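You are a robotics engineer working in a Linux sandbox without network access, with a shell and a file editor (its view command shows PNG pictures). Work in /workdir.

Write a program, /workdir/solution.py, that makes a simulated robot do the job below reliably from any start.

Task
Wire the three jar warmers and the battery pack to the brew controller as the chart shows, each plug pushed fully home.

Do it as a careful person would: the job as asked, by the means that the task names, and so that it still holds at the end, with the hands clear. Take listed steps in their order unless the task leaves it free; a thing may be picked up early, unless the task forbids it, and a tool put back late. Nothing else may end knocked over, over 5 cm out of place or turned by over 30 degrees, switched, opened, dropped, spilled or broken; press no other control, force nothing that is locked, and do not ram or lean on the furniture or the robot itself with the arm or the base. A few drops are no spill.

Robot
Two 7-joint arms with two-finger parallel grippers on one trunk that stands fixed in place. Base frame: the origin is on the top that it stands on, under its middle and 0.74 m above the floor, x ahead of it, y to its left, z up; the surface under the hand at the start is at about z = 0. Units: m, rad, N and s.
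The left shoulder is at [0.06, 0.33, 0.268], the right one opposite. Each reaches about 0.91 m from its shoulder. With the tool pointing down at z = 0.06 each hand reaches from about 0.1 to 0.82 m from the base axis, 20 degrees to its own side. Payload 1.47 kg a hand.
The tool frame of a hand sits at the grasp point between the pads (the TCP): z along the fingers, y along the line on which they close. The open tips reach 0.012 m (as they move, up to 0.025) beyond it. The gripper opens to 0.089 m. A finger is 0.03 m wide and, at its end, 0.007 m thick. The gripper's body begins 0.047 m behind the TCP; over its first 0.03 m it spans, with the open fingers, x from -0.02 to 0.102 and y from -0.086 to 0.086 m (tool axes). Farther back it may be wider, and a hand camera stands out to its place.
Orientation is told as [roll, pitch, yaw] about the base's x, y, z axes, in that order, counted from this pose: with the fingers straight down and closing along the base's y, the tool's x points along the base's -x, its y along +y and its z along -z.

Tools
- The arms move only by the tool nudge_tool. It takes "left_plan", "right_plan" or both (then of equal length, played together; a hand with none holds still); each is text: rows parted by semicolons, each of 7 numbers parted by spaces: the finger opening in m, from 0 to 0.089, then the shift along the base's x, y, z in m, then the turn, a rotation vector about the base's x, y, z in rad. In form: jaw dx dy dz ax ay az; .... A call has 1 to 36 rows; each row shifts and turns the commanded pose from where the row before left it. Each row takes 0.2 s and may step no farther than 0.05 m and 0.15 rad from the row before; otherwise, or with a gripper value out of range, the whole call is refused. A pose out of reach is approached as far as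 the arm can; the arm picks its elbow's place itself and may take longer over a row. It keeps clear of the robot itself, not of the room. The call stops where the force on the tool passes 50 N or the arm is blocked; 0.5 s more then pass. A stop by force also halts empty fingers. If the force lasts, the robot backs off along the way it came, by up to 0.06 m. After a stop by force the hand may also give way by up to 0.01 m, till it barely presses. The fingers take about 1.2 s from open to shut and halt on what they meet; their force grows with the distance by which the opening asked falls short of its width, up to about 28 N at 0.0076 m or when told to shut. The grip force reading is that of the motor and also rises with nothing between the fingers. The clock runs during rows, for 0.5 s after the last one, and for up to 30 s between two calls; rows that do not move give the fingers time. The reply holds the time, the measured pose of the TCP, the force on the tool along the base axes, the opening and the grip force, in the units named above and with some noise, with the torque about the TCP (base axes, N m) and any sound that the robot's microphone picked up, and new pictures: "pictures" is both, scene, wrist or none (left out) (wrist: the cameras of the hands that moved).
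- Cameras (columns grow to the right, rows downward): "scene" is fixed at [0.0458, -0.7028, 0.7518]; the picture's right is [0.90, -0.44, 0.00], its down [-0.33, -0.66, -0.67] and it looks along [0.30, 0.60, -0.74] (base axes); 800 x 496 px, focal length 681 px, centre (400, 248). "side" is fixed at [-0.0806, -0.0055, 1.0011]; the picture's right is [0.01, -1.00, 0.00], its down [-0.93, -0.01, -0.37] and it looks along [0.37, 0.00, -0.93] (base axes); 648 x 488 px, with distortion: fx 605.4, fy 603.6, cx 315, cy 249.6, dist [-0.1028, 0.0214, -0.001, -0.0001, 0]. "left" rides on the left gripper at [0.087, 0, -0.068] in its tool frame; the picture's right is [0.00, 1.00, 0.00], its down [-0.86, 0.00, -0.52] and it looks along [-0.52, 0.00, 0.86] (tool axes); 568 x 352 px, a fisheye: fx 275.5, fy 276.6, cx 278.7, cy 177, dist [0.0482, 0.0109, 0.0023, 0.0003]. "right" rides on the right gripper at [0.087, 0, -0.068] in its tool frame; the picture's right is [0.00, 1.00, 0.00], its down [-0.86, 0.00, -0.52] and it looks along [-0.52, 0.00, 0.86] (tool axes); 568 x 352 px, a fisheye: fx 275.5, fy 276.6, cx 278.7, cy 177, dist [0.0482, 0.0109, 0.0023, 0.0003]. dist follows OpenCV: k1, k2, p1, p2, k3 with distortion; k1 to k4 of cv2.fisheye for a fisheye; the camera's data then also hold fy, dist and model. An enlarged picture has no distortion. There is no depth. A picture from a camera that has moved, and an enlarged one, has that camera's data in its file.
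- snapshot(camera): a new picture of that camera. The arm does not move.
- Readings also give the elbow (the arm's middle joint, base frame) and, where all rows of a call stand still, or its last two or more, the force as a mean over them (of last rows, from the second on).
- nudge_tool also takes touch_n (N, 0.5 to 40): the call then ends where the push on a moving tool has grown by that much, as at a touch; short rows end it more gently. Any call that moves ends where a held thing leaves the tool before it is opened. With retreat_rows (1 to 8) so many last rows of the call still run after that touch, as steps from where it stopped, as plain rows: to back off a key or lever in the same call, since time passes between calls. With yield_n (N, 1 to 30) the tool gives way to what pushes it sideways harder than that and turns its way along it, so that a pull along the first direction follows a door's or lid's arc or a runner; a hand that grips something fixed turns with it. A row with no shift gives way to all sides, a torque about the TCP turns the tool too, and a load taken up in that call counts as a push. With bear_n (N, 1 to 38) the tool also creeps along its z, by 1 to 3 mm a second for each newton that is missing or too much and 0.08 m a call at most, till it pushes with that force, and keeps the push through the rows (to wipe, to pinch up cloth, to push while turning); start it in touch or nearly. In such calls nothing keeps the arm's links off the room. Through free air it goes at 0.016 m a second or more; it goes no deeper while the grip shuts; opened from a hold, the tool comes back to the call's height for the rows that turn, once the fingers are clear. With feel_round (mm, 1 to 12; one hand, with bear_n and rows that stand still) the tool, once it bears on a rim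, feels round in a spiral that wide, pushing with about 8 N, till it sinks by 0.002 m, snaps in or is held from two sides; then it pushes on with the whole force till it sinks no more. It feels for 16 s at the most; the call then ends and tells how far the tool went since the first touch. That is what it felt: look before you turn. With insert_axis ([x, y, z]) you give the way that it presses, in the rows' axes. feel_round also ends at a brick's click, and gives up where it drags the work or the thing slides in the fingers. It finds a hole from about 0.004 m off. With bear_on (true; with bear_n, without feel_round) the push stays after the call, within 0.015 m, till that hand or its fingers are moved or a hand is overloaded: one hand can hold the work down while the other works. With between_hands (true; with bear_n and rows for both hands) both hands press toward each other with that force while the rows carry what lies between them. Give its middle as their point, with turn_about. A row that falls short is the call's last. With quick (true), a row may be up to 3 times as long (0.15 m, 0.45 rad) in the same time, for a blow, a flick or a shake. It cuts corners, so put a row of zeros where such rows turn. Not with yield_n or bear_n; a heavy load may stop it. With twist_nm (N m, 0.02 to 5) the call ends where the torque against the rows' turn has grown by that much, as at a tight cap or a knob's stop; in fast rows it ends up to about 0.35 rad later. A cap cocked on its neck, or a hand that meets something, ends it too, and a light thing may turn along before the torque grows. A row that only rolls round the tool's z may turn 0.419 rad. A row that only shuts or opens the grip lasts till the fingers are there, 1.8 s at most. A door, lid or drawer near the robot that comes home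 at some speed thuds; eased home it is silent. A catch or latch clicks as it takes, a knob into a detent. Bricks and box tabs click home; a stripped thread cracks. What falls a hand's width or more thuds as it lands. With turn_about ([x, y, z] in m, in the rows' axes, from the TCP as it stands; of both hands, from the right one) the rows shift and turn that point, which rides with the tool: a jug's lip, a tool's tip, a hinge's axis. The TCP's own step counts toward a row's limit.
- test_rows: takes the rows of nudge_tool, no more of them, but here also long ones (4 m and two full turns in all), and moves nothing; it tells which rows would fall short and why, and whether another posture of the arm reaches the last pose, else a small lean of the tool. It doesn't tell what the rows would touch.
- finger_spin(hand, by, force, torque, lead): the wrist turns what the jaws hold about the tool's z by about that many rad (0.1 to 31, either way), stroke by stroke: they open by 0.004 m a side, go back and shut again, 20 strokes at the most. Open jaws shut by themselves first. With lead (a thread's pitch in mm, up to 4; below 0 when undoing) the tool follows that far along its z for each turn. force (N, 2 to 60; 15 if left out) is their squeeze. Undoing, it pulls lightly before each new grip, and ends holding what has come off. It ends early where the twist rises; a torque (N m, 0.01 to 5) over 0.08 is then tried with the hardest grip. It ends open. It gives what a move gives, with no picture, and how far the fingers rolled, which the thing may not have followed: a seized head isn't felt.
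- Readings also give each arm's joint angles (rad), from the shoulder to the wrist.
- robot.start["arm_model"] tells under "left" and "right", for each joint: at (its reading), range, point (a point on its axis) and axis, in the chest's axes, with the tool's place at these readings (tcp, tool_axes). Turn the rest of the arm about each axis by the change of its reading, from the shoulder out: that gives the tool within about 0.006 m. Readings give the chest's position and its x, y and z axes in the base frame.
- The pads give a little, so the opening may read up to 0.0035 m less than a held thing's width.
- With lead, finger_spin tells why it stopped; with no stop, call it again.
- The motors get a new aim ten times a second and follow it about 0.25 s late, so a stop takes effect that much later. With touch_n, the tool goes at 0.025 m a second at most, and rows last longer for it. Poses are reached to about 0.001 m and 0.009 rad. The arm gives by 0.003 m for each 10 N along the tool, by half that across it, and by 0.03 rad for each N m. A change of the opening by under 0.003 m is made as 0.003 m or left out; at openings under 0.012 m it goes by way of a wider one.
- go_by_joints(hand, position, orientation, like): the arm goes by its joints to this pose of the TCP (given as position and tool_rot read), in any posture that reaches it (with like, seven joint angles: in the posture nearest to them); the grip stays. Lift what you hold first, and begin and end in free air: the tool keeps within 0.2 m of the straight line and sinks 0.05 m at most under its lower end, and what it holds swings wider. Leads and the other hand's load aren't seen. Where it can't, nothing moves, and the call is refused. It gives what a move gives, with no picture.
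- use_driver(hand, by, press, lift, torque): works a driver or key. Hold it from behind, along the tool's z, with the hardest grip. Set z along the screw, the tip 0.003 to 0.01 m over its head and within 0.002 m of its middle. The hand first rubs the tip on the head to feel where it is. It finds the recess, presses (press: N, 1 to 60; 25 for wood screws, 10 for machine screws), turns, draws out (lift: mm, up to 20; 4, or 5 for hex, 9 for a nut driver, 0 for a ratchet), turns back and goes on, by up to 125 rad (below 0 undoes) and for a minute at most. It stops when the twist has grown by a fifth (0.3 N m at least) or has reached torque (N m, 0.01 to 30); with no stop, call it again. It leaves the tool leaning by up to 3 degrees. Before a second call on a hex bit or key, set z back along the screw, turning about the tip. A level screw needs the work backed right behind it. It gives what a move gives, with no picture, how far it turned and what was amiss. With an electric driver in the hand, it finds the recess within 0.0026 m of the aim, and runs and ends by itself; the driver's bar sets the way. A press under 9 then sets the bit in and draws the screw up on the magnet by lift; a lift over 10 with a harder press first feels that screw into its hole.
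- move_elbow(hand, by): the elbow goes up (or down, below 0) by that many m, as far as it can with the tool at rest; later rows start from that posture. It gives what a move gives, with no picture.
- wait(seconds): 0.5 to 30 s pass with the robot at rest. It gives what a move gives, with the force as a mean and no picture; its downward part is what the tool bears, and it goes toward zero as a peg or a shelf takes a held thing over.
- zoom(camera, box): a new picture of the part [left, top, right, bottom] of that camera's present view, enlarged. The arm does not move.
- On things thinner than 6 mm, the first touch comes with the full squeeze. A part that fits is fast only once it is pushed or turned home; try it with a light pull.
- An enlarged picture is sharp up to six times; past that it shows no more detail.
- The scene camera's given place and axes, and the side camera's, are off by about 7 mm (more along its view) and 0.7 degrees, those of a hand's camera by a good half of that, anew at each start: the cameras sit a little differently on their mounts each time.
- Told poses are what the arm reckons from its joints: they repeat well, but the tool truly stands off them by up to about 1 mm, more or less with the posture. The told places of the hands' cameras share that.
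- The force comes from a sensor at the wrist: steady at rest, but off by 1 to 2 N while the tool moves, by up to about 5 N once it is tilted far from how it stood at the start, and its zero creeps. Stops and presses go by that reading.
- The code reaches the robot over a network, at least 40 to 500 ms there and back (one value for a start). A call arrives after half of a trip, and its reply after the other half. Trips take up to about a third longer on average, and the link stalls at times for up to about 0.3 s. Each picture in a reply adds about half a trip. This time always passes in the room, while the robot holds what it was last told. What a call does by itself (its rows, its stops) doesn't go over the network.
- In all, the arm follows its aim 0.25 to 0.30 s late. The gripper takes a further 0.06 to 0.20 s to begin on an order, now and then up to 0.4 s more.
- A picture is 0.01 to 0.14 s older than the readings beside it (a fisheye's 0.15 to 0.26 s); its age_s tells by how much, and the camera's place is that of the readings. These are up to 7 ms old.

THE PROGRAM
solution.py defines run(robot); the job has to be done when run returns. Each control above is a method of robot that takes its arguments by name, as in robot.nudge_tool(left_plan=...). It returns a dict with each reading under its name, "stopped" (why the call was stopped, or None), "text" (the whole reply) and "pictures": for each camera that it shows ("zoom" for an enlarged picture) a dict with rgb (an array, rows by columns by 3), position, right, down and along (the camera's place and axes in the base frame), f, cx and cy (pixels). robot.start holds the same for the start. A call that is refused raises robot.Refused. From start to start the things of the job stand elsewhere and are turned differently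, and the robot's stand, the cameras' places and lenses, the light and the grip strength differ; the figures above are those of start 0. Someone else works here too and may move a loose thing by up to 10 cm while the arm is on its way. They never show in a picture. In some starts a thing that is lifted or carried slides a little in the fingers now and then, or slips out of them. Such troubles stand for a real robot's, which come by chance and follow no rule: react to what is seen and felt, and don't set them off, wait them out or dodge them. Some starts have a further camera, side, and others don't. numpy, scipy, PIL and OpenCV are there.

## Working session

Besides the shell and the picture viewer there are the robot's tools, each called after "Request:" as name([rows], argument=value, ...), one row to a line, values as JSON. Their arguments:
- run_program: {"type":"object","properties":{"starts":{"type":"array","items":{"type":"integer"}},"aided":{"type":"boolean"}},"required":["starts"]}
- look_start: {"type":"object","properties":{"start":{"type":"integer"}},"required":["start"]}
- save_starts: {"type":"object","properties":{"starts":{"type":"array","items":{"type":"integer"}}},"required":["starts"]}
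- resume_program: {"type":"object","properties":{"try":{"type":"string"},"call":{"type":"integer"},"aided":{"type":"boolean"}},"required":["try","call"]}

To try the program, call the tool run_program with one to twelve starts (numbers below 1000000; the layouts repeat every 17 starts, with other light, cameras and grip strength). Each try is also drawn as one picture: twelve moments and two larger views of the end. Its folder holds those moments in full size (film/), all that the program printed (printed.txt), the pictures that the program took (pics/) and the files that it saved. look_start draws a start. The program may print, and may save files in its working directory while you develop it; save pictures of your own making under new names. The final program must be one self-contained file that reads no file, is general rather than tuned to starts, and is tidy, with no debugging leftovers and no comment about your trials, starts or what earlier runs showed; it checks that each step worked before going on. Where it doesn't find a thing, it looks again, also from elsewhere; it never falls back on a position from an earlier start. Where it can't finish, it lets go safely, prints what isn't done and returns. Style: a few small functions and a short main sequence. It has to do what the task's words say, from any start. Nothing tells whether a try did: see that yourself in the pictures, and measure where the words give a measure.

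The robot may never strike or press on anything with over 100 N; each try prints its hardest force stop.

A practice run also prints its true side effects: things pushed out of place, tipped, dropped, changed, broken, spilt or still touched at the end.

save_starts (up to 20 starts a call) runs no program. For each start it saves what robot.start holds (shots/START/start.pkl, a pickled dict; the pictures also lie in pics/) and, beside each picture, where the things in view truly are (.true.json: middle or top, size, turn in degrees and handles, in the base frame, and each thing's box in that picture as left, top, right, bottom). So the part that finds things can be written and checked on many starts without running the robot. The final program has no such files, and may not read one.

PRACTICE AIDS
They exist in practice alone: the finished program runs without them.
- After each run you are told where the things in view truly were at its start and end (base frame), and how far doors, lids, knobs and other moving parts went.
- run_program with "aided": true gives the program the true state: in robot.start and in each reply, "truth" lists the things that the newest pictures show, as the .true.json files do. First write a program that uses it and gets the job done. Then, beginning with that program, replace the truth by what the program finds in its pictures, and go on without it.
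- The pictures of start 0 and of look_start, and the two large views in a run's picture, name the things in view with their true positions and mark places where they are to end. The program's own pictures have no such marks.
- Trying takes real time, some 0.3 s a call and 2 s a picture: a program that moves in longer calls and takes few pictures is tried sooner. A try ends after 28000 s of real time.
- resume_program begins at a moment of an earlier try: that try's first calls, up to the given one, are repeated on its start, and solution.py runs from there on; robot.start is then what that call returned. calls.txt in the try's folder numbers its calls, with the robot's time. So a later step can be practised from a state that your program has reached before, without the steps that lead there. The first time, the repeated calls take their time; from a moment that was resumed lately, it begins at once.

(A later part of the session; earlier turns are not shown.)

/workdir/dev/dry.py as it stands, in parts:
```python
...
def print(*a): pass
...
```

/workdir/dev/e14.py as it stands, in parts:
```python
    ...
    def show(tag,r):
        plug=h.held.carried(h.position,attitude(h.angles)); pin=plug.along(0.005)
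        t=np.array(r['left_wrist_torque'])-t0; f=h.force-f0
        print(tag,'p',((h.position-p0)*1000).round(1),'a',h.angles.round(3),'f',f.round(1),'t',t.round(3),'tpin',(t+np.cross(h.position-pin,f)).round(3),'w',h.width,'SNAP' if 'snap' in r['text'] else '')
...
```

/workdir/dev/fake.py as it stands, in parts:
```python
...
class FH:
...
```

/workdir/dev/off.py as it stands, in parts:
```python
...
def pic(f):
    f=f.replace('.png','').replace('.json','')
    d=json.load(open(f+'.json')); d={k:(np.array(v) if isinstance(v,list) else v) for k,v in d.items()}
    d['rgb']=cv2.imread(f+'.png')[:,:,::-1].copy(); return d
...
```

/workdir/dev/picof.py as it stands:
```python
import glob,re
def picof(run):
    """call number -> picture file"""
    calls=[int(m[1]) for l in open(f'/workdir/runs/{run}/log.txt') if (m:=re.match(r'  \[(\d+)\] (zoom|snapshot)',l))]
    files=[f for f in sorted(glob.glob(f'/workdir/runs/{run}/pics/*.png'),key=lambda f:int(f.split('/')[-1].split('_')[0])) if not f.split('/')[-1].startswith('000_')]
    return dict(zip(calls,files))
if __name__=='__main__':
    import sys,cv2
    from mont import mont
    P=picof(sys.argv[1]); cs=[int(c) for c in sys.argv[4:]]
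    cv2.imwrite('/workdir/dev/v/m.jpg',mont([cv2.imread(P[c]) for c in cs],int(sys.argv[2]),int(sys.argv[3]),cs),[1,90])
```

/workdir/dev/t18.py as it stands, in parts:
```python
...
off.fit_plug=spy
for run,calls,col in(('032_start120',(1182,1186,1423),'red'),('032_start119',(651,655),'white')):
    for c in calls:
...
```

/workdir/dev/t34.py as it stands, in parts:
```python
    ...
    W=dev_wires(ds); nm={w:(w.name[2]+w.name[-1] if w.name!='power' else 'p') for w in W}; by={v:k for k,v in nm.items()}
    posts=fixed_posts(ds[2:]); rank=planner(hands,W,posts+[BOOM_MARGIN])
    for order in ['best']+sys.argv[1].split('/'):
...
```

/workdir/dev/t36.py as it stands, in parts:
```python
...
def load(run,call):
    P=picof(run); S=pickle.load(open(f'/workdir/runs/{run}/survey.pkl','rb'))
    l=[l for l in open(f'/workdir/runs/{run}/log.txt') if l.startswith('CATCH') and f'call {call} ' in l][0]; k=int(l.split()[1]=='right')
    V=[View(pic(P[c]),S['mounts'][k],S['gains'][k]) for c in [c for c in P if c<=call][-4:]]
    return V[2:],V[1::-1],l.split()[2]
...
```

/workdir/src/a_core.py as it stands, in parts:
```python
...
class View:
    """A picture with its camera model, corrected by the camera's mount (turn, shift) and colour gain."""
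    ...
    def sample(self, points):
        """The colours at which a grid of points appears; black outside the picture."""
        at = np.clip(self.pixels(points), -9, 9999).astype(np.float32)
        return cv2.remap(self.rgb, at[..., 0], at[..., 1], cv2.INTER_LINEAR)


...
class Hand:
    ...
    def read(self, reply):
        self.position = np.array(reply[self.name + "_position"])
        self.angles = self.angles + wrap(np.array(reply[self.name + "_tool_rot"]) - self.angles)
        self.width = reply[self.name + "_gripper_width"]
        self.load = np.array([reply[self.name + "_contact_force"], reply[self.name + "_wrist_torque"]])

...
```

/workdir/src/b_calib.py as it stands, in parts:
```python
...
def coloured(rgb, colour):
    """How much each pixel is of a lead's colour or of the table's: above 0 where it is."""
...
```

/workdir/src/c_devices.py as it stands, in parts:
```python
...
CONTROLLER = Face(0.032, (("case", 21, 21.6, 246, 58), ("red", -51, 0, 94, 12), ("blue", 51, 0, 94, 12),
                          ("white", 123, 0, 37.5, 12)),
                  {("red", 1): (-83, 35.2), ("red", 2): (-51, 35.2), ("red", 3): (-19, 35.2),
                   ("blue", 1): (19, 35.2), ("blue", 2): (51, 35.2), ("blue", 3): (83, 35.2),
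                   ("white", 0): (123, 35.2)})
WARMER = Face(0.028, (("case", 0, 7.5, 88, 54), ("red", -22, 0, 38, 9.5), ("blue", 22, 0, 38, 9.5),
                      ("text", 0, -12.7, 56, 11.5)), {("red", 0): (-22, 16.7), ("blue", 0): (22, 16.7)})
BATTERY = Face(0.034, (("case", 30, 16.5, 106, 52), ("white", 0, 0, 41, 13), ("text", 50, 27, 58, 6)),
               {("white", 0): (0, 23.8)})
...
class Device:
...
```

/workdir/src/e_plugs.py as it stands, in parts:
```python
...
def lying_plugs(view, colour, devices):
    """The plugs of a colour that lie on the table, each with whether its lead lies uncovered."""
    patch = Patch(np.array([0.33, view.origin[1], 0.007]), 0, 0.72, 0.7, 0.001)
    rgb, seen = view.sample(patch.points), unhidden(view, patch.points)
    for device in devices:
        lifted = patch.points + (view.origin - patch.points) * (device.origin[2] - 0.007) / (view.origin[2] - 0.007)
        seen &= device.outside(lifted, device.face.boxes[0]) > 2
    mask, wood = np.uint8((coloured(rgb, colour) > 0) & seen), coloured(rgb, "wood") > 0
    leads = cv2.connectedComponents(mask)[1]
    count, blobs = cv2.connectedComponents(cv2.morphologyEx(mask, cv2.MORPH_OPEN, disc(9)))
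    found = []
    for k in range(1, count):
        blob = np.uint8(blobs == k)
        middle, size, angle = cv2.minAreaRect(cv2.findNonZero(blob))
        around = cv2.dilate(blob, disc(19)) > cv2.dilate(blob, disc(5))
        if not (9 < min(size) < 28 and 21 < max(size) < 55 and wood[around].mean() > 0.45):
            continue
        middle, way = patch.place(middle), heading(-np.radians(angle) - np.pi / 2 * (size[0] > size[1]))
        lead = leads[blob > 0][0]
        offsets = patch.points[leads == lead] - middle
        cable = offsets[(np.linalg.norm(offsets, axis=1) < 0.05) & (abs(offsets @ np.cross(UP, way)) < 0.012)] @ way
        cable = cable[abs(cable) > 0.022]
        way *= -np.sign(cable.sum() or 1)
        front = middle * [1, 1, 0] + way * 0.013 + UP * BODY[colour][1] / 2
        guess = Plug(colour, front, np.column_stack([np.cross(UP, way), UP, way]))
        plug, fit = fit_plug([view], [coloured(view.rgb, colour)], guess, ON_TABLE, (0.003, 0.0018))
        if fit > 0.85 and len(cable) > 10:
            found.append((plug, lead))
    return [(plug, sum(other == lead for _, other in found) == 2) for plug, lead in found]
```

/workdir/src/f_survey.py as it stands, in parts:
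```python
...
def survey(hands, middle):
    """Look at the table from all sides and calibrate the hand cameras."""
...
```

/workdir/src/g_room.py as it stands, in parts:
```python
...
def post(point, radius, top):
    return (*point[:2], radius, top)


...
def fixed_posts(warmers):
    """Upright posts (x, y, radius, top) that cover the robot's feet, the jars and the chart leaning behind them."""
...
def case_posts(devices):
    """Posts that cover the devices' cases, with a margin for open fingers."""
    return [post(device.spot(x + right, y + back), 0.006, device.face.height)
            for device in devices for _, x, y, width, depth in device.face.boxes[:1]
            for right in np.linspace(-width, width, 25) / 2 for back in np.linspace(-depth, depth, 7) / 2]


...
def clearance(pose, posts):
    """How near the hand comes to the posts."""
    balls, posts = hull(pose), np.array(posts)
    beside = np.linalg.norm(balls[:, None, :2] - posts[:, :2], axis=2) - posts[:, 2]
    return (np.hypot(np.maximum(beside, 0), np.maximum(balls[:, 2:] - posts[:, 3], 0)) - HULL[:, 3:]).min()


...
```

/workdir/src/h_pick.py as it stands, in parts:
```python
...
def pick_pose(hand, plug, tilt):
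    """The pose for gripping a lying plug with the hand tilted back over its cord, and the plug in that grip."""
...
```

```bash
cd /workdir/dev; grep -E "^  \[(2493|2494)\]" ../runs/035_start130/log.txt | cut -c1-700; for r in 030_start28 032_start121 035_start137; do awk '/^WIRE power/{f=1} f' ../runs/$r/log.txt | grep -m1 -B4 "GRIP hover" | head -2 | cut -c1-420; done; grep "out of reach" ../runs/032_start122/log.txt | cut -c1-420 | head -3
```

```text
  [2493] t=5165.0 nudge_tool L p[0.2857, -0.1891, 0.2389] r[0.0, -0.735, -0.004] f[-1.8, -0.9, 0.0] m[0.09, -0.22, 0.12] w0.0172/27.9 q[-0.65, -0.56, 1.86, 1.93, -0.23, 0.83, -1.69] R p[0.3688, -0.2039, 0.4735] r[-0.002, 1.049, -1.575] f[-2.7, -1.3, -0.4] m[0.11, -0.17, -0.39] w0.0168/27.9 q[0.11, -0.55, -0.29, 2.15, 0.89, 1.66, -1.68]  
  [2494] t=5167.9 nudge_tool L p[0.2857, -0.1879, 0.1121] r[-0.007, -0.731, 0.004] f[-1.7, -0.8, -0.1] m[0.08, -0.24, 0.11] w0.0168/27.8 q[-0.81, -0.75, 2.06, 2.03, -0.14, 0.57, -1.59] R p[0.3683, -0.2039, 0.3345] r[-0.004, 1.051, -1.576] f[-2.7, -1.8, -0.4] m[0.14, -0.18, -0.37] w0.0168/27.5 q[0.07, -0.53, -0.29, 2.49, 0.89, 1.46, -1.97]  ['left hand out of reach, approached as far as the arm can: row 11 (row 11: the arm would meet the other arm; short by 0.011 m and 0.0 rad)', 'the left forearm leant on something, up to 7 N']
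  [117] t=303.5 nudge_tool L p[0.2867, -0.1896, 0.2406] r[-0.005, -0.733, 0.012] f[0.0, 0.0, 0.7] m[0.02, 0.06, 0.05] w0.0173/27.8 q[-0.76, -0.45, 2.0, 1.91, -0.4, 0.88, -1.57] R p[0.3694, -0.2038, 0.475] r[0.011, 1.049, -1.561] f[-0.3, 0.0, 0.0] m[0.0, 0.0, -0.05] w0.0167/27.8 q[0.47, -0.64, -0.51, 2.17, 0.76, 1.51, -1.57]  
  [118] t=307.2 nudge_tool L p[0.2856, -0.1886, 0.0861] r[0.01, -0.729, -0.003] f[-0.2, -0.2, 0.4] m[0.04, 0.0, 0.08] w0.0173/27.4 q[-0.92, -0.73, 2.19, 2.02, -0.28, 0.56, -1.47] R p[0.3684, -0.2035, 0.3194] r[-0.006, 1.047, -1.574] f[-0.3, -0.1, 0.0] m[0.0, -0.01, -0.05] w0.0167/28.0 q[0.45, -0.61, -0.58, 2.53, 0.76, 1.29, -1.89]  
  [752] t=1790.5 nudge_tool L p[0.2867, -0.1896, 0.2393] r[0.003, -0.731, 0.0] f[1.0, 0.4, 0.2] m[-0.04, 0.12, -0.06] w0.0173/27.5 q[-0.68, -0.55, 1.89, 1.92, -0.25, 0.85, -1.68] R p[0.3693, -0.2034, 0.4735] r[-0.005, 1.045, -1.578] f[-0.4, 0.9, 1.0] m[-0.2, -0.05, -0.05] w0.0173/28.1 q[0.84, -0.82, -0.69, 2.2, 0.53, 1.34, -1.37]  
  [753] t=1794.3 nudge_tool L p[0.2869, -0.1897, 0.0846] r[-0.005, -0.728, 0.0] f[1.1, 0.4, 0.1] m[-0.03, 0.13, -0.04] w0.0173/27.9 q[-0.89, -0.77, 2.15, 2.03, -0.2, 0.53, -1.52] R p[0.3705, -0.205, 0.3187] r[0.0, 1.056, -1.564] f[-0.6, 0.7, 1.4] m[-0.24, -0.06, -0.06] w0.0173/27.4 q[0.83, -0.84, -0.87, 2.56, 0.5, 1.11, -1.67]  
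  [1311] t=2490.9 nudge_tool L p[0.2796, -0.1519, 0.2401] r[0.004, -0.733, -0.007] f[0.9, 0.1, 0.0] m[-0.02, 0.09, 0.01] w0.0168/27.8 q[-0.46, -0.46, 1.71, 2.07, -0.34, 0.82, -1.62] R p[0.3704, -0.1536, 0.4726] r[0.002, 1.052, -1.571] f[0.2, 1.0, -0.3] m[-0.16, 0.02, 0.09] w0.0171/27.9 q[0.83, -0.76, -0.58, 2.24, 0.63, 1.24, -1.38]  
  [1312] t=2494.7 nudge_tool L p[0.2801, -0.1519, 0.0842] r[-0.002, -0.73, 0.0] f[0.8, 0.1, 0.0] m[-0.02, 0.08, 0.01] w0.0168/27.9 q[-0.77, -0.72, 2.06, 2.18, -0.22, 0.47, -1.5] R p[0.3693, -0.1539, 0.3195] r[0.003, 1.052, -1.571] f[0.2, 1.3, -0.1] m[-0.2, 0.02, 0.09] w0.0171/28.5 q[0.81, -0.76, -0.71, 2.6, 0.67, 1.01, -1.7]  
  [630] t=1457.9 nudge_tool R p[0.2658, 0.037, 0.2292] r[0.005, -0.043, -0.585] f[0.0, -1.8, -0.2] m[0.01, -0.16, -0.02] w0.0132/28.1 q[0.53, -0.19, 0.53, 2.21, 0.06, 1.09, -1.54]  ['right hand out of reach, approached as far as the arm can: row 29 (row 29: the arm would meet the other arm; short by 0.007 m and 0.07 rad)', 'stopped in row 30 (right hand): the force on the tool passed its limit at 52 N (the readings a
  [635] t=1467.4 nudge_tool R p[0.266, 0.0633, 0.2473] r[-0.012, -0.089, -0.604] f[35.3, -3.2, 30.4] m[1.65, 4.8, -2.01] w0.0129/27.9 q[0.54, -0.09, 0.57, 2.07, -0.04, 1.18, -1.41]  ['right hand out of reach, approached as far as the arm can: row 9 (row 9: the arm would meet the other arm; short by 0.011 m and 0.087 rad)']
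  [639] t=1473.4 nudge_tool R p[0.2493, 0.079, 0.255] r[0.016, -0.145, -0.483] f[29.7, 3.1, 34.4] m[1.05, 4.89, -1.89] w0.0129/27.8 q[0.57, -0.1, 0.61, 2.06, -0.1, 1.16, -1.44]  ['right hand out of reach, approached as far as the arm can: row 9 (row 9: the arm would meet the other arm; short by 0.009 m and 0.07 rad)']
```

```bash
cd /workdir/dev; cat > t39.py <<'E'
from t36 import *
from fake import FH
run='035_start128'; P=picof(run); S=pickle.load(open(f'/workdir/runs/{run}/survey.pkl','rb'))
ds=[Device(f,*x) for f,x in zip((CONTROLLER,BATTERY,WARMER,WARMER,WARMER),S['devices'])]
posts=fixed_posts(ds[2:]); print([d.origin for d in ds])
for c in (487,490,493):
    v=View(pic(P[c]),S['mounts'][0],S['gains'][0])
    for plug,unc in lying_plugs(v,'blue',ds):
        print(c,plug.front,plug.axes[:,2],unc,[(t,round(1000*clearance(pick_pose(FH(1),plug,t)[0],posts)),round(1000*clearance(pick_pose(FH(1),plug,t)[0],case_posts(ds)))) for t in (0.75,0.6,0.45,0.26,0.05,-0.15,-0.35)])
E
python t39.py
```

```text
[array([ 0.1833, -0.0293,  0.031 ]), array([ 0.1843, -0.2902,  0.0334]), array([ 0.2985, -0.0501,  0.0271]), array([0.2981, 0.0689, 0.0268]), array([ 0.2988, -0.1692,  0.0272])]
487 [0.4749 0.1608 0.0065] [ 0.2428 -0.9701 -0.0001] False [(0.75, -7, 104), (0.6, -7, 103), (0.45, -9, 101), (0.26, -15, 98), (0.05, -30, 95), (-0.15, -30, 93), (-0.35, -30, 92)]
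487 [0.4357 0.1518 0.0065] [ 0.2425 -0.9702 -0.0001] False [(0.75, 0, 74), (0.6, 1, 72), (0.45, 1, 70), (0.26, -2, 66), (0.05, -10, 61), (-0.15, -14, 59), (-0.35, -14, 57)]
490 [0.475  0.1614 0.0065] [ 0.2312 -0.9729 -0.0002] False [(0.75, -7, 105), (0.6, -7, 104), (0.45, -8, 102), (0.26, -15, 99), (0.05, -30, 96), (-0.15, -30, 94), (-0.35, -30, 92)]
490 [0.436  0.1521 0.0065] [ 0.2338 -0.9723 -0.0002] False [(0.75, -1, 75), (0.6, 0, 73), (0.45, 1, 71), (0.26, -3, 67), (0.05, -11, 62), (-0.15, -14, 59), (-0.35, -14, 57)]
493 [0.4737 0.1601 0.0065] [ 0.2298 -0.9732  0.0001] True [(0.75, -7, 104), (0.6, -7, 102), (0.45, -9, 100), (0.26, -15, 98), (0.05, -30, 94), (-0.15, -30, 92), (-0.35, -30, 91)]
493 [0.4345 0.151  0.0065] [ 0.2325 -0.9726  0.0001] True [(0.75, 0, 73), (0.6, 1, 71), (0.45, 2, 69), (0.26, -3, 65), (0.05, -10, 60), (-0.15, -14, 58), (-0.35, -14, 55)]
```

```bash
cd /workdir; cat src/d_chart.py; ls shots | head -30; python - <<'E'
import json,glob
for s in range(17):
    f=glob.glob(f'/workdir/shots/{s}/**/*scene.true.json',recursive=True)
    if not f: continue
    T=json.load(open(f[0])); T=T if isinstance(T,list) else T.get('things',T)
    if s==0: print([t['name'] for t in T]); print([t for t in T if 'chart' in t['name']])
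E
```

```text
# ---------------------------------------------------------------- chart

def words(ink, gap):
    """The words of a line of print (ink from 0 to 1), left to right, each cut to its outline."""
    columns = np.flatnonzero(ink.max(0) > 0.5)
    found = []
    for run in np.split(columns, np.flatnonzero(np.diff(columns) > gap) + 1) if len(columns) else ():
        word = ink[:, run[0]:run[-1] + 1]
        rows = np.flatnonzero(word.max(1) > 0.5)
        found.append(word[rows[0]:rows[-1] + 1])
    return found


def resemblance(word, views, device, right, back, height):
    """How well a word matches what is printed, height mm tall, at a spot on a device."""
    rows = 24
    columns = rows * word.shape[1] / word.shape[0]
    step = height / 1000 / rows
    points = Patch(device.spot(right, back), device.facing, (rows + 16) * step, (1.15 * columns + 24) * step, step).points
    models = [blur(np.pad(cv2.resize(word, (int(columns * stretch), rows)), ((0, 0), (4, 4))), 0.8)
              for stretch in np.arange(0.85, 1.16, 0.03)]
    maps = [blur(grey(view.sample(points)), 0.8) for view in views]
    return max(cv2.matchTemplate(image, model, cv2.TM_CCOEFF_NORMED).max() for image in maps for model in models)


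def chart_rows(rgb, colour):
    """For each lead of a colour drawn on the chart: the name to its left and the number to its right."""
    _, labels, stats, _ = cv2.connectedComponentsWithStats((coloured(rgb, colour) > 0).astype(np.uint8))
    rows = []
    for k in np.flatnonzero(stats[1:, cv2.CC_STAT_WIDTH] > 50) + 1:
        y, x = np.nonzero(labels == k)
        slope, length = np.polyfit(x, y, 1)[0], np.ptp(x)
        level = y - slope * (x - x.mean())
        if not (4 < length / np.ptp(level) < 11 and np.mean(abs(x - x.mean()) > 0.31 * length) > 0.5):
            continue
        along, down = np.meshgrid(np.arange(-2.4, 1.8, 0.004) * length, np.arange(-0.08, 0.08, 0.004) * length)
        line = cv2.remap(grey(rgb), np.float32(x.mean() + along), np.float32(level.mean() + slope * along + down), 2)
        ink = np.clip(1.4 * (1 - line / np.percentile(line, 80)), 0, 1)
        left, right = words(ink[:, along[0] < -0.55 * length], 9), words(ink[:, along[0] > 0.55 * length], 9)
        if min(len(left), len(right)) >= 2:
            rows.append((left[-2], right[1]))
    return rows


def pair_off(words_read, views, spots):
    """For each word the index of the spot where it is printed, if all fit clearly."""
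    table = np.array([[resemblance(word, views, *spot) for spot in spots] for word in words_read])
    if len(table) != len(spots) or len(set(table.argmax(1))) < len(spots) or table.max(1).min() < 0.75:
        raise Trouble("the chart could not be read")
    return table.argmax(1)


def read_chart(view, views, controller, warmers):
    """The wires that the chart asks for: (colour, warmer, number of the controller's socket)."""
    names = [(warmer, 0, -12.5, 11.5) for warmer in warmers]
    wires = []
    for colour in ("red", "blue"):
        digits = [(controller, CONTROLLER.sockets[colour, n][0], 14.5, 13) for n in (1, 2, 3)]
        rows = chart_rows(np.ascontiguousarray(view.rgb[::-1, ::-1]), colour)
        wires += [(colour, warmers[k], n + 1) for k, n in zip(pair_off([row[0] for row in rows], views, names),
                                                             pair_off([row[1] for row in rows], views, digits))]
    return wires
0
1
10
11
12
13
14
15
16
2
3
4
5
6
7
8
9
['red lead', 'red plug', 'red plug', 'red lead', 'red plug', 'red plug', 'red lead', 'red plug', 'red plug', 'blue lead', 'blue plug', 'blue plug', 'blue lead', 'blue plug', 'blue plug', 'blue lead']
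[]
```

```bash
cd /workdir/dev; cat > t40.py <<'E'
from t36 import *
ims=[]
runs=['035_start128','035_start129','035_start130','035_start131','035_start132','035_start133','035_start137','035_start139','035_start140','035_start141','035_start142','035_start143','032_start117','032_start118','032_start119','032_start127','032_start125']
for run in runs:
    P=picof(run); S=pickle.load(open(f'/workdir/runs/{run}/survey.pkl','rb'))
    ds=[Device(f,*x) for f,x in zip((CONTROLLER,BATTERY,WARMER,WARMER,WARMER),S['devices'])]
    mid=np.mean([d.origin for d in ds[2:]],0); c=sorted(P)[12]
    v=View(pic(P[c]),S['mounts'][0],S['gains'][0])
    y,z=np.meshgrid(np.arange(0.32,-0.32,-0.002),np.arange(0.32,-0.02,-0.002))
    pts=np.dstack([mid[0]+0.155+0.47*z,mid[1]+y,z]); im=v.sample(pts)
    m=(coloured(im,'blue')>0)&(z>0.06)
    yc=(np.percentile(y[m],1)+np.percentile(y[m],99))/2
    im=np.uint8(np.clip(im,0,255)).copy()
    for k in (-0.2,-0.1,0,0.1,0.2): cv2.line(im,(int((0.32-k)/0.002),0),(int((0.32-k)/0.002),12),(0,255,0),1)
    cv2.putText(im,f'{int(run[-3:])%17} {yc:.3f}',(4,160),0,0.5,(255,255,0),1); ims.append(im)
show(ims,5)
E
python t40.py
```

```text
(no output)
```

View /workdir/dev/v/m.jpg

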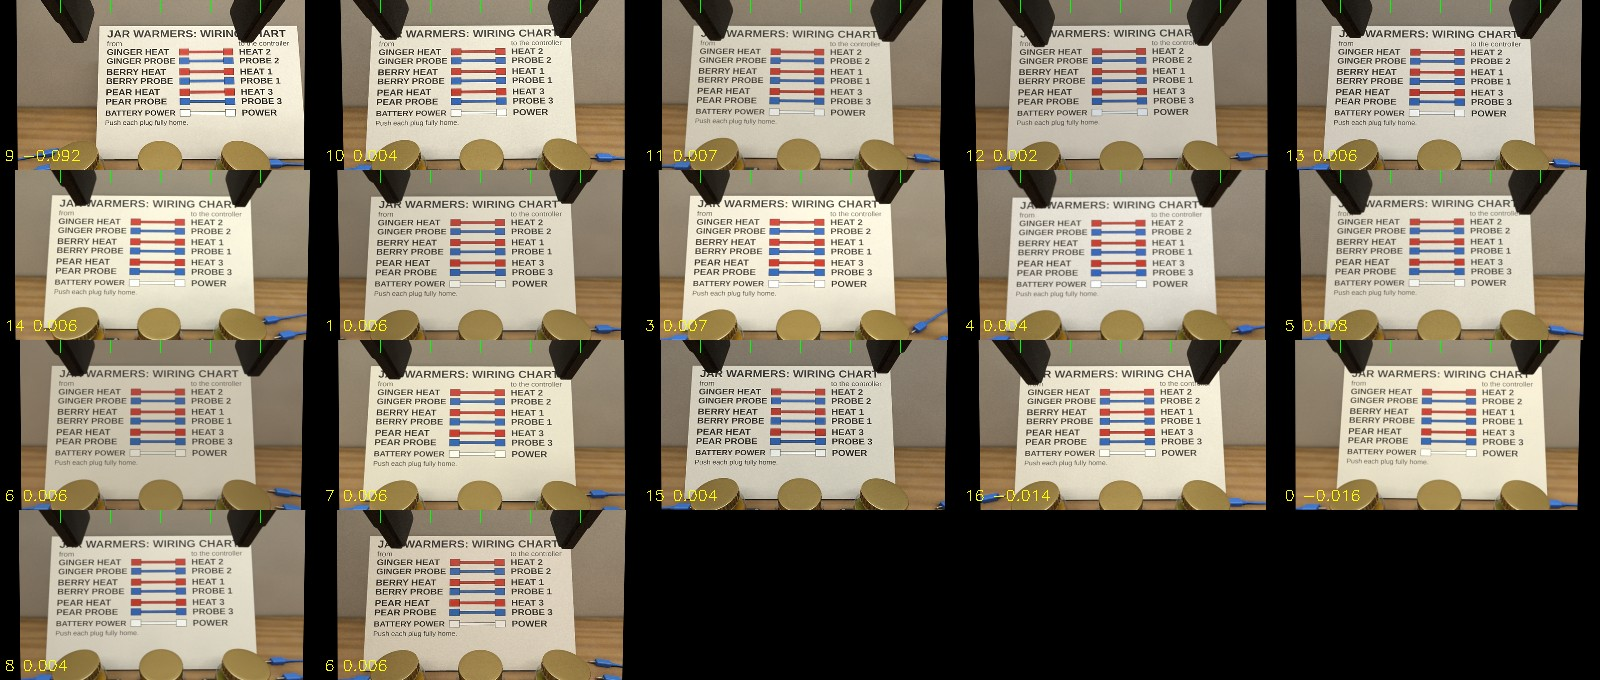

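```bash
cd /workdir; ls runs/035_start141 | head; sed -n 1,62p src/c_devices.py; grep -n "def coloured" -A22 src/b_calib.py; grep SEEN runs/035_start139/log.txt | cut -c1-200 | sed 's/np.float64//g'
```

```text
calls.txt
film
film.png
log.txt
pics
printed.txt
solution.py
survey.pkl


# ---------------------------------------------------------------- devices

PAINT = dict(wood=(150, 120, 86), case=(55, 62, 58), red=(190, 75, 65), blue=(85, 115, 190),
             white=(190, 190, 180), text=(125, 130, 125))
RINGS = dict(red=(7.3, 7.3), blue=(5.3, 5.3), white=(14.0, 6.5))


@dataclass
class Face:
    """A device's top in mm, x to the right and y to the back: boxes (paint, x, y, width, depth), sockets."""
    height: float
    boxes: tuple
    sockets: dict


CONTROLLER = Face(0.032, (("case", 21, 21.6, 246, 58), ("red", -51, 0, 94, 12), ("blue", 51, 0, 94, 12),
                          ("white", 123, 0, 37.5, 12)),
                  {("red", 1): (-83, 35.2), ("red", 2): (-51, 35.2), ("red", 3): (-19, 35.2),
                   ("blue", 1): (19, 35.2), ("blue", 2): (51, 35.2), ("blue", 3): (83, 35.2),
                   ("white", 0): (123, 35.2)})
WARMER = Face(0.028, (("case", 0, 7.5, 88, 54), ("red", -22, 0, 38, 9.5), ("blue", 22, 0, 38, 9.5),
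                      ("text", 0, -12.7, 56, 11.5)), {("red", 0): (-22, 16.7), ("blue", 0): (22, 16.7)})
BATTERY = Face(0.034, (("case", 30, 16.5, 106, 52), ("white", 0, 0, 41, 13), ("text", 50, 27, 58, 6)),
               {("white", 0): (0, 23.8)})


@dataclass
class Device:
    face: Face
    origin: np.ndarray
    facing: float
    sockets: dict = None

    def spot(self, right, back):
        return self.origin + (heading(self.facing - np.pi / 2) * right + heading(self.facing) * back) / 1000

    def outside(self, points, box):
        """How far points lie outside one of the face's boxes, in mm."""
        offset = (points - self.spot(*box[1:3])) * 1000
        return np.maximum(abs(offset @ heading(self.facing - np.pi / 2)) - box[3] / 2,
                          abs(offset @ heading(self.facing)) - box[4] / 2)


def composite(views, points):
    """One map from many views: at each point a colour of middling brightness, so that glare drops out."""
    maps = np.array([view.sample(points) for view in views], np.float32)
    bright = np.where([unhidden(view, points) for view in views], maps.sum(-1), np.inf)
    rank = (np.isfinite(bright).sum(0) * 0.4).astype(int)
    choice = np.take_along_axis(np.argsort(bright, 0), rank[None], 0)
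    return np.take_along_axis(maps, choice[..., None], 0)[0]


def tints(rgb):
    """Colour apart from brightness, which counts for little."""
    red, green, blue = np.moveaxis(rgb.astype(np.float32) + 10, -1, 0)
    total = red + green + blue
    return np.dstack([(red - blue) / total, (red - green) / total, 0.07 * np.log(total)])


def likeness(image, face, facing, step):
35:def coloured(rgb, colour):
36-    """How much each pixel is of a lead's colour or of the table's: above 0 where it is."""
37-    red, green, blue = np.moveaxis(blur(rgb, 0.7) + 8, -1, 0)
38-    cool, ruddy = (blue - red) / (blue + red), (red - green) / (red + green)
39-    tests = dict(red=(ruddy - (green - blue) / (green + blue) - 0.125,), blue=(cool - 0.08,),
40-                 white=(cool + 0.135, 0.12 - cool, 0.3 * np.log(blue / 115)), pale=(red - 103,),
41-                 wood=(-0.15 - cool, 0.25 - ruddy, 0.3 * np.log(red / 50)))
42-    return np.min(tests[colour], 0)
43-
44-
45-def balance(views):
46-    """The gain that gives the table top its usual colour in a camera's views."""
47-    points = Patch(np.array([0.2, 0, 0]), 0, 0.4, 0.9, 0.01).points
48-    return np.array(PAINT["wood"]) / np.median(np.vstack([view.sample(points)[unhidden(view, points)] for view in views]), 0)
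49-
50-
51-def meet(origins, rays, weights=None):
52-    """The point nearest to rays (..., view, 3) and each ray's miss, as an angle."""
53-    across = np.eye(3) - rays[..., :, None] * rays[..., None, :]
54-    if weights is not None:
55-        across = across * weights[..., None, None]
56-    point = np.linalg.solve(across.sum(-3) + 1e-9 * np.eye(3), (across @ origins[..., None]).sum(-3))[..., 0]
57-    return point, (across @ unit(point[..., None, :] - origins)[..., None])[..., 0]
SEEN white [ 0.2188 -0.1529  0.0313] [(1.0), (0.4), (1.0), (1.0)]
SEEN white [ 0.2075 -0.2898  0.0334] [(1.0), (1.0), (0.0), (1.0)]
SEEN red [ 0.316 -0.028  0.027] [(1.0), (1.0), (1.0), (1.0)]
SEEN red [0.2193 0.0553 0.0307] [(1.0), (1.0), (1.0), (1.0)]
SEEN blue [ 0.3155 -0.1915  0.0271] [(1.0), (1.0), (0.9), (1.0)]
SEEN blue [ 0.2189 -0.1126  0.0311] [(0.8), (1.0), (1.0), (1.0)]
SEEN red [ 0.3156 -0.1471  0.0269] [(1.0), (1.0), (0.7), (1.0)]
SEEN red [ 0.2191 -0.0095  0.0309] [(1.0), (1.0), (1.0), (1.0)]
SEEN red [0.3167 0.0917 0.0267] [(1.0), (0.8), (1.0), (1.0)]
SEEN red [0.2192 0.0229 0.0307] [(1.0), (1.0), (1.0), (1.0)]
SEEN blue [ 0.3159 -0.0725  0.0272] [(0.0), (1.0), (0.2), (0.3)]
SEEN blue [ 0.219  -0.0479  0.031 ] [(1.0), (1.0), (1.0), (1.0)]
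SEEN blue [0.3162 0.0469 0.0265] [(1.0), (1.0), (1.0), (0.3)]
SEEN blue [ 0.219  -0.0802  0.0313] [(0.0), (1.0), (1.0), (1.0)]
```

```bash
cd /workdir/dev; cat > t41.py <<'E'
import sys,re,glob,numpy as np,collections
def nums(s): return [float(x) for x in re.findall(r'-?\d+\.\d*(?:e[-+]?\d+)?',s)]
R=[]
for d in sorted(glob.glob(f'/workdir/runs/{sys.argv[1]}*')):
    cur=None
    for l in open(d+'/log.txt'):
        if l.startswith('GRIP hover'):
            m=re.match(r'GRIP hover (\w+) (\w+) call (\d+)',l); cur=dict(run=d[-3:],col=m[2][0],call=int(m[3]),P=[],open=False)
        if cur is None: continue
        if "'touch_n': 40" in l and cur['P']: cur['open']=True
        if l.startswith('  pushed') and not cur['open']: v=nums(l); cur['P'].append((v[2]*1000,v[5],'True' in l))
        if l.startswith(('GRIP pressed','GRIP jammed')):
            cur['ok']='pressed' in l; R.append(cur); cur=None
out=[]
for c in R:
    pre=[p for p in c['P'] if not p[2]]; post=[p for p in c['P'] if p[2]]
    if pre and post: out.append((round(pre[-1][0]-post[-1][0],1),c['run'],c['call'],c['col'],c['ok'],round(pre[-1][1]),round(post[0][1])))
    elif post: out.append((9,c['run'],c['call'],c['col'],c['ok']))
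out.sort()
for o in out[:22]: print(o)
for col in 'rbw': print(col,sorted(collections.Counter(round(o[0]*2)/2 for o in out if o[3]==col).items()))
print([o for o in out if (o[1],o[2]) in (('141',954),('142',977),('129',872),('140',755),('130',1139),('137',952),('130',897),('140',514),('128',938))])
E
python t41.py 035
```

```text
(0.0, '140', 1334, 'w', True, 28, 32)
(0.1, '129', 872, 'r', True, 30, 31)
(0.2, '140', 755, 'r', True, 27, 32)
(0.4, '128', 938, 'r', True, 28, 31)
(0.4, '130', 1139, 'r', True, 26, 28)
(0.5, '140', 514, 'r', False, 21, 26)
(0.8, '142', 977, 'r', True, 28, 32)
(0.9, '130', 897, 'r', False, 22, 24)
(1.0, '137', 952, 'r', True, 23, 25)
(1.3, '137', 1024, 'r', False, 27, 28)
(1.4, '131', 1091, 'w', True, 13, 18)
(1.5, '132', 723, 'b', True, 17, 20)
(1.5, '140', 1088, 'b', True, 10, 13)
(1.6, '142', 80, 'r', True, 16, 20)
(1.7, '141', 462, 'r', True, 14, 17)
(1.7, '141', 620, 'b', True, 18, 20)
(1.7, '143', 80, 'b', True, 9, 12)
(1.8, '128', 222, 'r', True, 11, 14)
(1.8, '128', 444, 'b', True, 20, 23)
(1.8, '128', 611, 'r', True, 16, 17)
(1.8, '139', 362, 'b', True, 12, 12)
(1.9, '142', 1170, 'w', True, 16, 17)
r [(0.0, 2), (0.5, 3), (1.0, 3), (1.5, 3), (2.0, 6), (2.5, 8), (3.0, 7), (3.5, 1), (4.0, 17), (4.5, 10), (9.0, 14)]
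b [(1.5, 4), (2.0, 8), (2.5, 10), (3.0, 8), (3.5, 3), (4.0, 21), (4.5, 8), (5.0, 1), (9.0, 6)]
w [(0.0, 1), (1.5, 1), (2.0, 3), (2.5, 4), (3.0, 3), (3.5, 1), (4.0, 2), (4.5, 6), (9.0, 1)]
[(0.1, '129', 872, 'r', True, 30, 31), (0.2, '140', 755, 'r', True, 27, 32), (0.4, '128', 938, 'r', True, 28, 31), (0.4, '130', 1139, 'r', True, 26, 28), (0.5, '140', 514, 'r', False, 21, 26), (0.8, '142', 977, 'r', True, 28, 32), (0.9, '130', 897, 'r', False, 22, 24), (1.0, '137', 952, 'r', True, 23, 25), (2.3, '141', 954, 'r', True, 20, 21)]
```

```bash
cd /workdir/dev; sed -i 's|    posts=fixed_posts(ds\[2:\]); rank|    row=ds[0].sockets["red",1]-ds[0].sockets["white",0]\n    for w in W: w.facing=np.arctan2(-row[0],row[1])\n    posts=fixed_posts(ds[2:]); rank|' t34.py; python t34.py r1,b1,r3,b3,b2,r2,p/r1,b1,b2,r2,r3,b3,p/r1,b1,r3,r2,b2,b3,p 035_start128 035_start140 035_start143 035_start131 035_start141; grep "^WIRE" ../runs/035_start140/log.txt
```

```text
128 14.7 b1 l0:13 r10:19 (2.4) | r3 l0:12 r-30:13 (1.1) | b3 l0:13 r-10:17 (0.6) | b2 r0:13 l0:3 (1.0) | r2 r0:13 l-15:4 (1.2) | r1 l0:11 r-5:3 (3.7) | p l0:4 r-180:58 (4.7)
128 15.0 r1 l0:13 r-10:22 (0.5) | b1 l0:13 r10:19 (2.4) | r3 l0:12 r-25:6 (1.3) | b3 l0:13 r-10:17 (0.6) | b2 r5:12 l0:3 (2.1) | r2 r0:13 l-15:-0 (3.5) | p l0:4 r-180:58 (4.7)
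128 16.0 r1 l0:13 r-10:22 (0.5) | b1 l0:13 r10:19 (2.4) | b2 r5:12 l0:3 (2.1) | r2 r0:13 l30:5 (1.3) | r3 l0:12 r15:1 (4.1) | b3 l0:13 r-10:2 (0.9) | p l0:4 r-180:58 (4.7)
128 17.2 r1 l0:13 r-10:22 (0.5) | b1 l0:13 r10:19 (2.4) | r3 l0:12 r-25:6 (1.3) | r2 r0:13 l-15:-0 (3.5) | b2 r0:8 l0:3 (3.9) | b3 l0:13 r-10:2 (0.9) | p l0:4 r-180:58 (4.7)
140 15.0 r1 l0:13 r-10:21 (0.5) | b1 l0:12 r10:20 (2.4) | b2 r5:13 l0:2 (2.0) | r2 r0:12 l30:5 (1.3) | r3 l0:12 r15:2 (3.2) | b3 l0:13 r-10:2 (0.9) | p l0:5 r-180:57 (4.7)
140 15.1 r1 l0:13 r-10:21 (0.5) | b1 l0:12 r10:20 (2.4) | r3 l0:12 r-25:6 (1.3) | b3 l0:13 r-10:17 (0.6) | b2 r5:13 l0:2 (2.0) | r2 r0:12 l-15:-0 (3.6) | p l0:5 r-180:57 (4.7)
140 15.0 r1 l0:13 r-10:21 (0.5) | b1 l0:12 r10:20 (2.4) | b2 r5:13 l0:2 (2.0) | r2 r0:12 l30:5 (1.3) | r3 l0:12 r15:2 (3.2) | b3 l0:13 r-10:2 (0.9) | p l0:5 r-180:57 (4.7)
140 17.4 r1 l0:13 r-10:21 (0.5) | b1 l0:12 r10:20 (2.4) | r3 l0:12 r-25:6 (1.3) | r2 r0:12 l-15:-0 (3.6) | b2 r0:9 l0:2 (3.9) | b3 l0:13 r-10:2 (0.9) | p l0:5 r-180:57 (4.7)
143 14.6 b1 l-0:12 r10:18 (2.4) | r3 l-0:13 r-30:13 (1.1) | b3 l-0:12 r-10:17 (0.6) | b2 r-0:13 l-0:3 (1.0) | r2 r-0:12 l-15:4 (1.2) | r1 l-0:11 r-5:3 (3.7) | p l-0:6 r-180:58 (4.7)
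143 15.0 r1 l-0:13 r-10:24 (0.5) | b1 l-0:12 r10:18 (2.4) | r3 l-0:13 r-25:6 (1.2) | b3 l-0:12 r-10:17 (0.6) | b2 r5:11 l-0:3 (2.1) | r2 r-0:12 l-15:-0 (3.5) | p l-0:6 r-180:58 (4.7)
143 16.1 r1 l-0:13 r-10:24 (0.5) | b1 l-0:12 r10:18 (2.4) | b2 r5:11 l-0:3 (2.1) | r2 r-0:12 l30:5 (1.3) | r3 l-0:13 r15:1 (4.2) | b3 l-0:12 r-10:2 (1.0) | p l-0:6 r-180:58 (4.7)
143 17.2 r1 l-0:13 r-10:24 (0.5) | b1 l-0:12 r10:18 (2.4) | r3 l-0:13 r-25:6 (1.2) | r2 r-0:12 l-15:-0 (3.5) | b2 r-0:8 l-0:3 (4.0) | b3 l-0:12 r-10:2 (1.0) | p l-0:6 r-180:58 (4.7)
131 11.9 r1 l0:12 r0:86 (0.4) | b1 l0:13 r0:50 (2.2) | r3 l0:12 r0:9 (1.0) | b3 l0:13 r-5:21 (0.5) | b2 r0:8 l0:3 (2.1) | r2 r0:13 l0:3 (1.1) | p l0:10 r-180:58 (4.5)
131 11.9 r1 l0:12 r0:86 (0.4) | b1 l0:13 r0:50 (2.2) | r3 l0:12 r0:9 (1.0) | b3 l0:13 r-5:21 (0.5) | b2 r0:8 l0:3 (2.1) | r2 r0:13 l0:3 (1.1) | p l0:10 r-180:58 (4.5)
131 12.4 r1 l0:12 r0:86 (0.4) | b1 l0:13 r0:50 (2.2) | b2 r0:8 l0:3 (2.1) | r2 r0:13 l0:3 (1.1) | r3 l0:12 r0:3 (1.1) | b3 l0:13 r-5:3 (0.9) | p l0:10 r-180:58 (4.5)
131 14.1 r1 l0:12 r0:86 (0.4) | b1 l0:13 r0:50 (2.2) | r3 l0:12 r0:9 (1.0) | r2 r0:13 l0:3 (1.1) | b2 r0:8 l0:3 (3.9) | b3 l0:13 r-5:3 (0.9) | p l0:10 r-180:58 (4.5)
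141 11.8 r1 l-0:12 r-0:42 (0.4) | b1 l-0:13 r-0:40 (2.2) | r3 l-0:12 r-0:9 (1.0) | b3 l-0:13 r-10:17 (0.6) | b2 r5:12 l-0:3 (2.0) | r2 r-0:13 l-0:3 (1.1) | p l-0:11 r-180:57 (4.5)
141 11.8 r1 l-0:12 r-0:42 (0.4) | b1 l-0:13 r-0:40 (2.2) | r3 l-0:12 r-0:9 (1.0) | b3 l-0:13 r-10:17 (0.6) | b2 r5:12 l-0:3 (2.0) | r2 r-0:13 l-0:3 (1.1) | p l-0:11 r-180:57 (4.5)
141 12.4 r1 l-0:12 r-0:42 (0.4) | b1 l-0:13 r-0:40 (2.2) | b2 r5:12 l-0:3 (2.0) | r2 r-0:13 l-0:3 (1.1) | r3 l-0:12 r-0:3 (1.1) | b3 l-0:13 r-10:2 (1.0) | p l-0:11 r-180:57 (4.5)
141 14.1 r1 l-0:12 r-0:42 (0.4) | b1 l-0:13 r-0:40 (2.2) | r3 l-0:12 r-0:9 (1.0) | r2 r-0:13 l-0:3 (1.1) | b2 r-0:8 l-0:3 (3.9) | b3 l-0:13 r-10:2 (1.0) | p l-0:11 r-180:57 (4.5)
WIRE red lead 1 [('left', 0, 0), ('right', -10, 0)] picker left call 38
WIRE blue lead 1 [('left', 0, 0), ('right', 10, 0)] picker left call 179
WIRE blue lead 2 [('right', 5, 0), ('left', 0, 0)] picker right call 325
WIRE red lead 2 [('right', 0, 0), ('left', 30, 0)] picker right call 472
WIRE red lead 3 [('left', 0, 0), ('right', 15, 0)] picker left call 892
WIRE blue lead 3 [('left', 0, 0), ('right', -10, 0)] picker left call 1046
WIRE power lead [('left', 0, 0), ('right', -180, 0)] picker right call 1209
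```

```bash
cd /workdir; cp -r src old/src_ctx12_start; python - <<'E'
import re
p='src/e_plugs.py'; s=open(p).read()
s=s.replace('''    """The plugs of a colour that lie on the table, each with whether its lead lies uncovered."""''',
'''    """The plugs of a colour that lie on the table, each with the other plug of its lead if that lies uncovered."""''')
s=s.replace('''    return [(plug, sum(other == lead for _, other in found) == 2) for plug, lead in found]''',
'''    mates = [[mate for mate, other in found if other == lead and mate is not plug] for plug, lead in found]
    return [(plug, mate[0] if len(mate) == 1 else None) for (plug, _), mate in zip(found, mates)]''')
open(p,'w').write(s)
E
cd dev; cat > t42.py <<'E'
from t36 import *
tot=0;un=0
for d in sorted(glob.glob('/workdir/runs/035*')):
    run=d.split('/')[-1]; P=picof(run); S=pickle.load(open(d+'/survey.pkl','rb')); ds=[Device(f,*x) for f,x in zip((CONTROLLER,BATTERY,WARMER,WARMER,WARMER),S['devices'])]
    c=sorted(P)[13:15]; out=[]
    for k in (0,1):
        v=View(pic(P[c[k]]),S['mounts'][k],S['gains'][k])
        for col in ('red','blue','white'):
            for p,m in lying_plugs(v,col,ds): out.append(f"{'LR'[k]}{col[0]}({p.front[0]*100:.0f},{p.front[1]*100:.0f})"+('?' if m is None else ''))
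    print(int(run[-3:])%17,' '.join(out))
E
python t42.py
```

```text
9 Lr(36,15) Lr(32,15) Lr(8,6) Lr(5,7) Lb(47,16) Lb(44,15) Lb(25,15)? Lb(21,14)? Rr(37,-26) Rr(33,-26) Rb(44,-26)? Rb(40,-26)? Rw(30,-26) Rw(26,-26)
10 Lr(41,15) Lr(37,15) Lr(19,6) Lr(15,6) Lb(48,16)? Lb(44,15)? Lb(24,14) Lb(20,15) Rr(42,-25) Rr(38,-25) Rb(50,-27)? Rb(46,-27)? Rw(35,-26) Rw(31,-26)
11 Lr(46,10)? Lr(42,10)? Lr(29,14) Lr(26,15) Lb(53,10)? Lb(49,10)? Lb(39,10) Lb(35,10) Rr(47,-29)? Rr(43,-29)? Rb(55,-33)? Rb(52,-33)? Rw(40,-31) Rw(36,-31)
12 Lr(46,15)? Lr(42,16)? Lr(28,13) Lr(25,11) Lb(53,16)? Lb(49,16)? Lb(36,15) Lb(32,15) Rr(47,-27)? Rr(43,-27)? Rb(56,-28)? Rb(52,-28)? Rw(40,-24) Rw(36,-24)
13 Lr(46,16)? Lr(42,16)? Lr(31,16) Lr(27,14) Lb(53,16)? Lb(49,16)? Lb(39,16) Lb(35,16) Rr(47,-26)? Rr(43,-26)? Rb(54,-27)? Rb(50,-27)? Rw(39,-25) Rw(35,-26)
14 Lr(36,5) Lr(32,5) Lr(13,9)? Lr(10,7)? Lb(42,11) Lb(38,11) Lb(28,9) Lb(25,7) Rr(37,-36) Rr(33,-36) Rb(47,-37)? Rb(43,-38)? Rw(29,-36) Rw(25,-36)
1 Lr(46,16)? Lr(42,16)? Lr(21,10)? Lr(18,12)? Lb(53,22)? Lb(49,22)? Lb(30,15) Lb(26,15) Rr(47,-28) Rr(43,-27) Rb(55,-28)? Rb(51,-29)? Rw(40,-27)? Rw(36,-27)?
3 Lr(36,17) Lr(32,17) Lr(14,7) Lr(10,6) Lb(43,16) Lb(39,16) Lb(28,19) Lb(24,19) Rr(37,-26) Rr(33,-26) Rb(45,-28)? Rb(42,-30)? Rw(30,-27) Rw(26,-27)
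4 Lr(36,16) Lr(32,16) Lr(12,2) Lr(8,2) Lb(43,16) Lb(39,16) Lb(23,13) Lb(20,14) Rr(37,-25) Rr(33,-25) Rb(45,-28)? Rb(41,-29)? Rw(30,-27) Rw(26,-27)
5 Lr(41,15) Lr(37,15) Lr(17,14) Lr(13,16) Lb(48,15)? Lb(44,15)? Lb(31,14) Lb(27,14) Rr(42,-27) Rr(38,-27) Rb(50,-27)? Rb(46,-27)? Rw(35,-26) Rw(31,-26)
6 Lr(41,20) Lr(37,20) Lr(22,16) Lr(18,16) Lb(48,20)? Lb(44,20)? Lb(32,23) Lb(28,23) Rr(42,-20) Rr(38,-21) Rb(52,-24)? Rb(48,-23)? Rw(34,-22) Rw(30,-22)
7 Lr(36,14) Lr(32,14) Lr(13,2) Lr(9,5) Lb(43,16) Lb(39,16) Lb(22,13)? Lb(18,14)? Rr(37,-26) Rr(33,-26) Rb(47,-28)? Rb(43,-28)? Rw(29,-24) Rw(25,-25)
```

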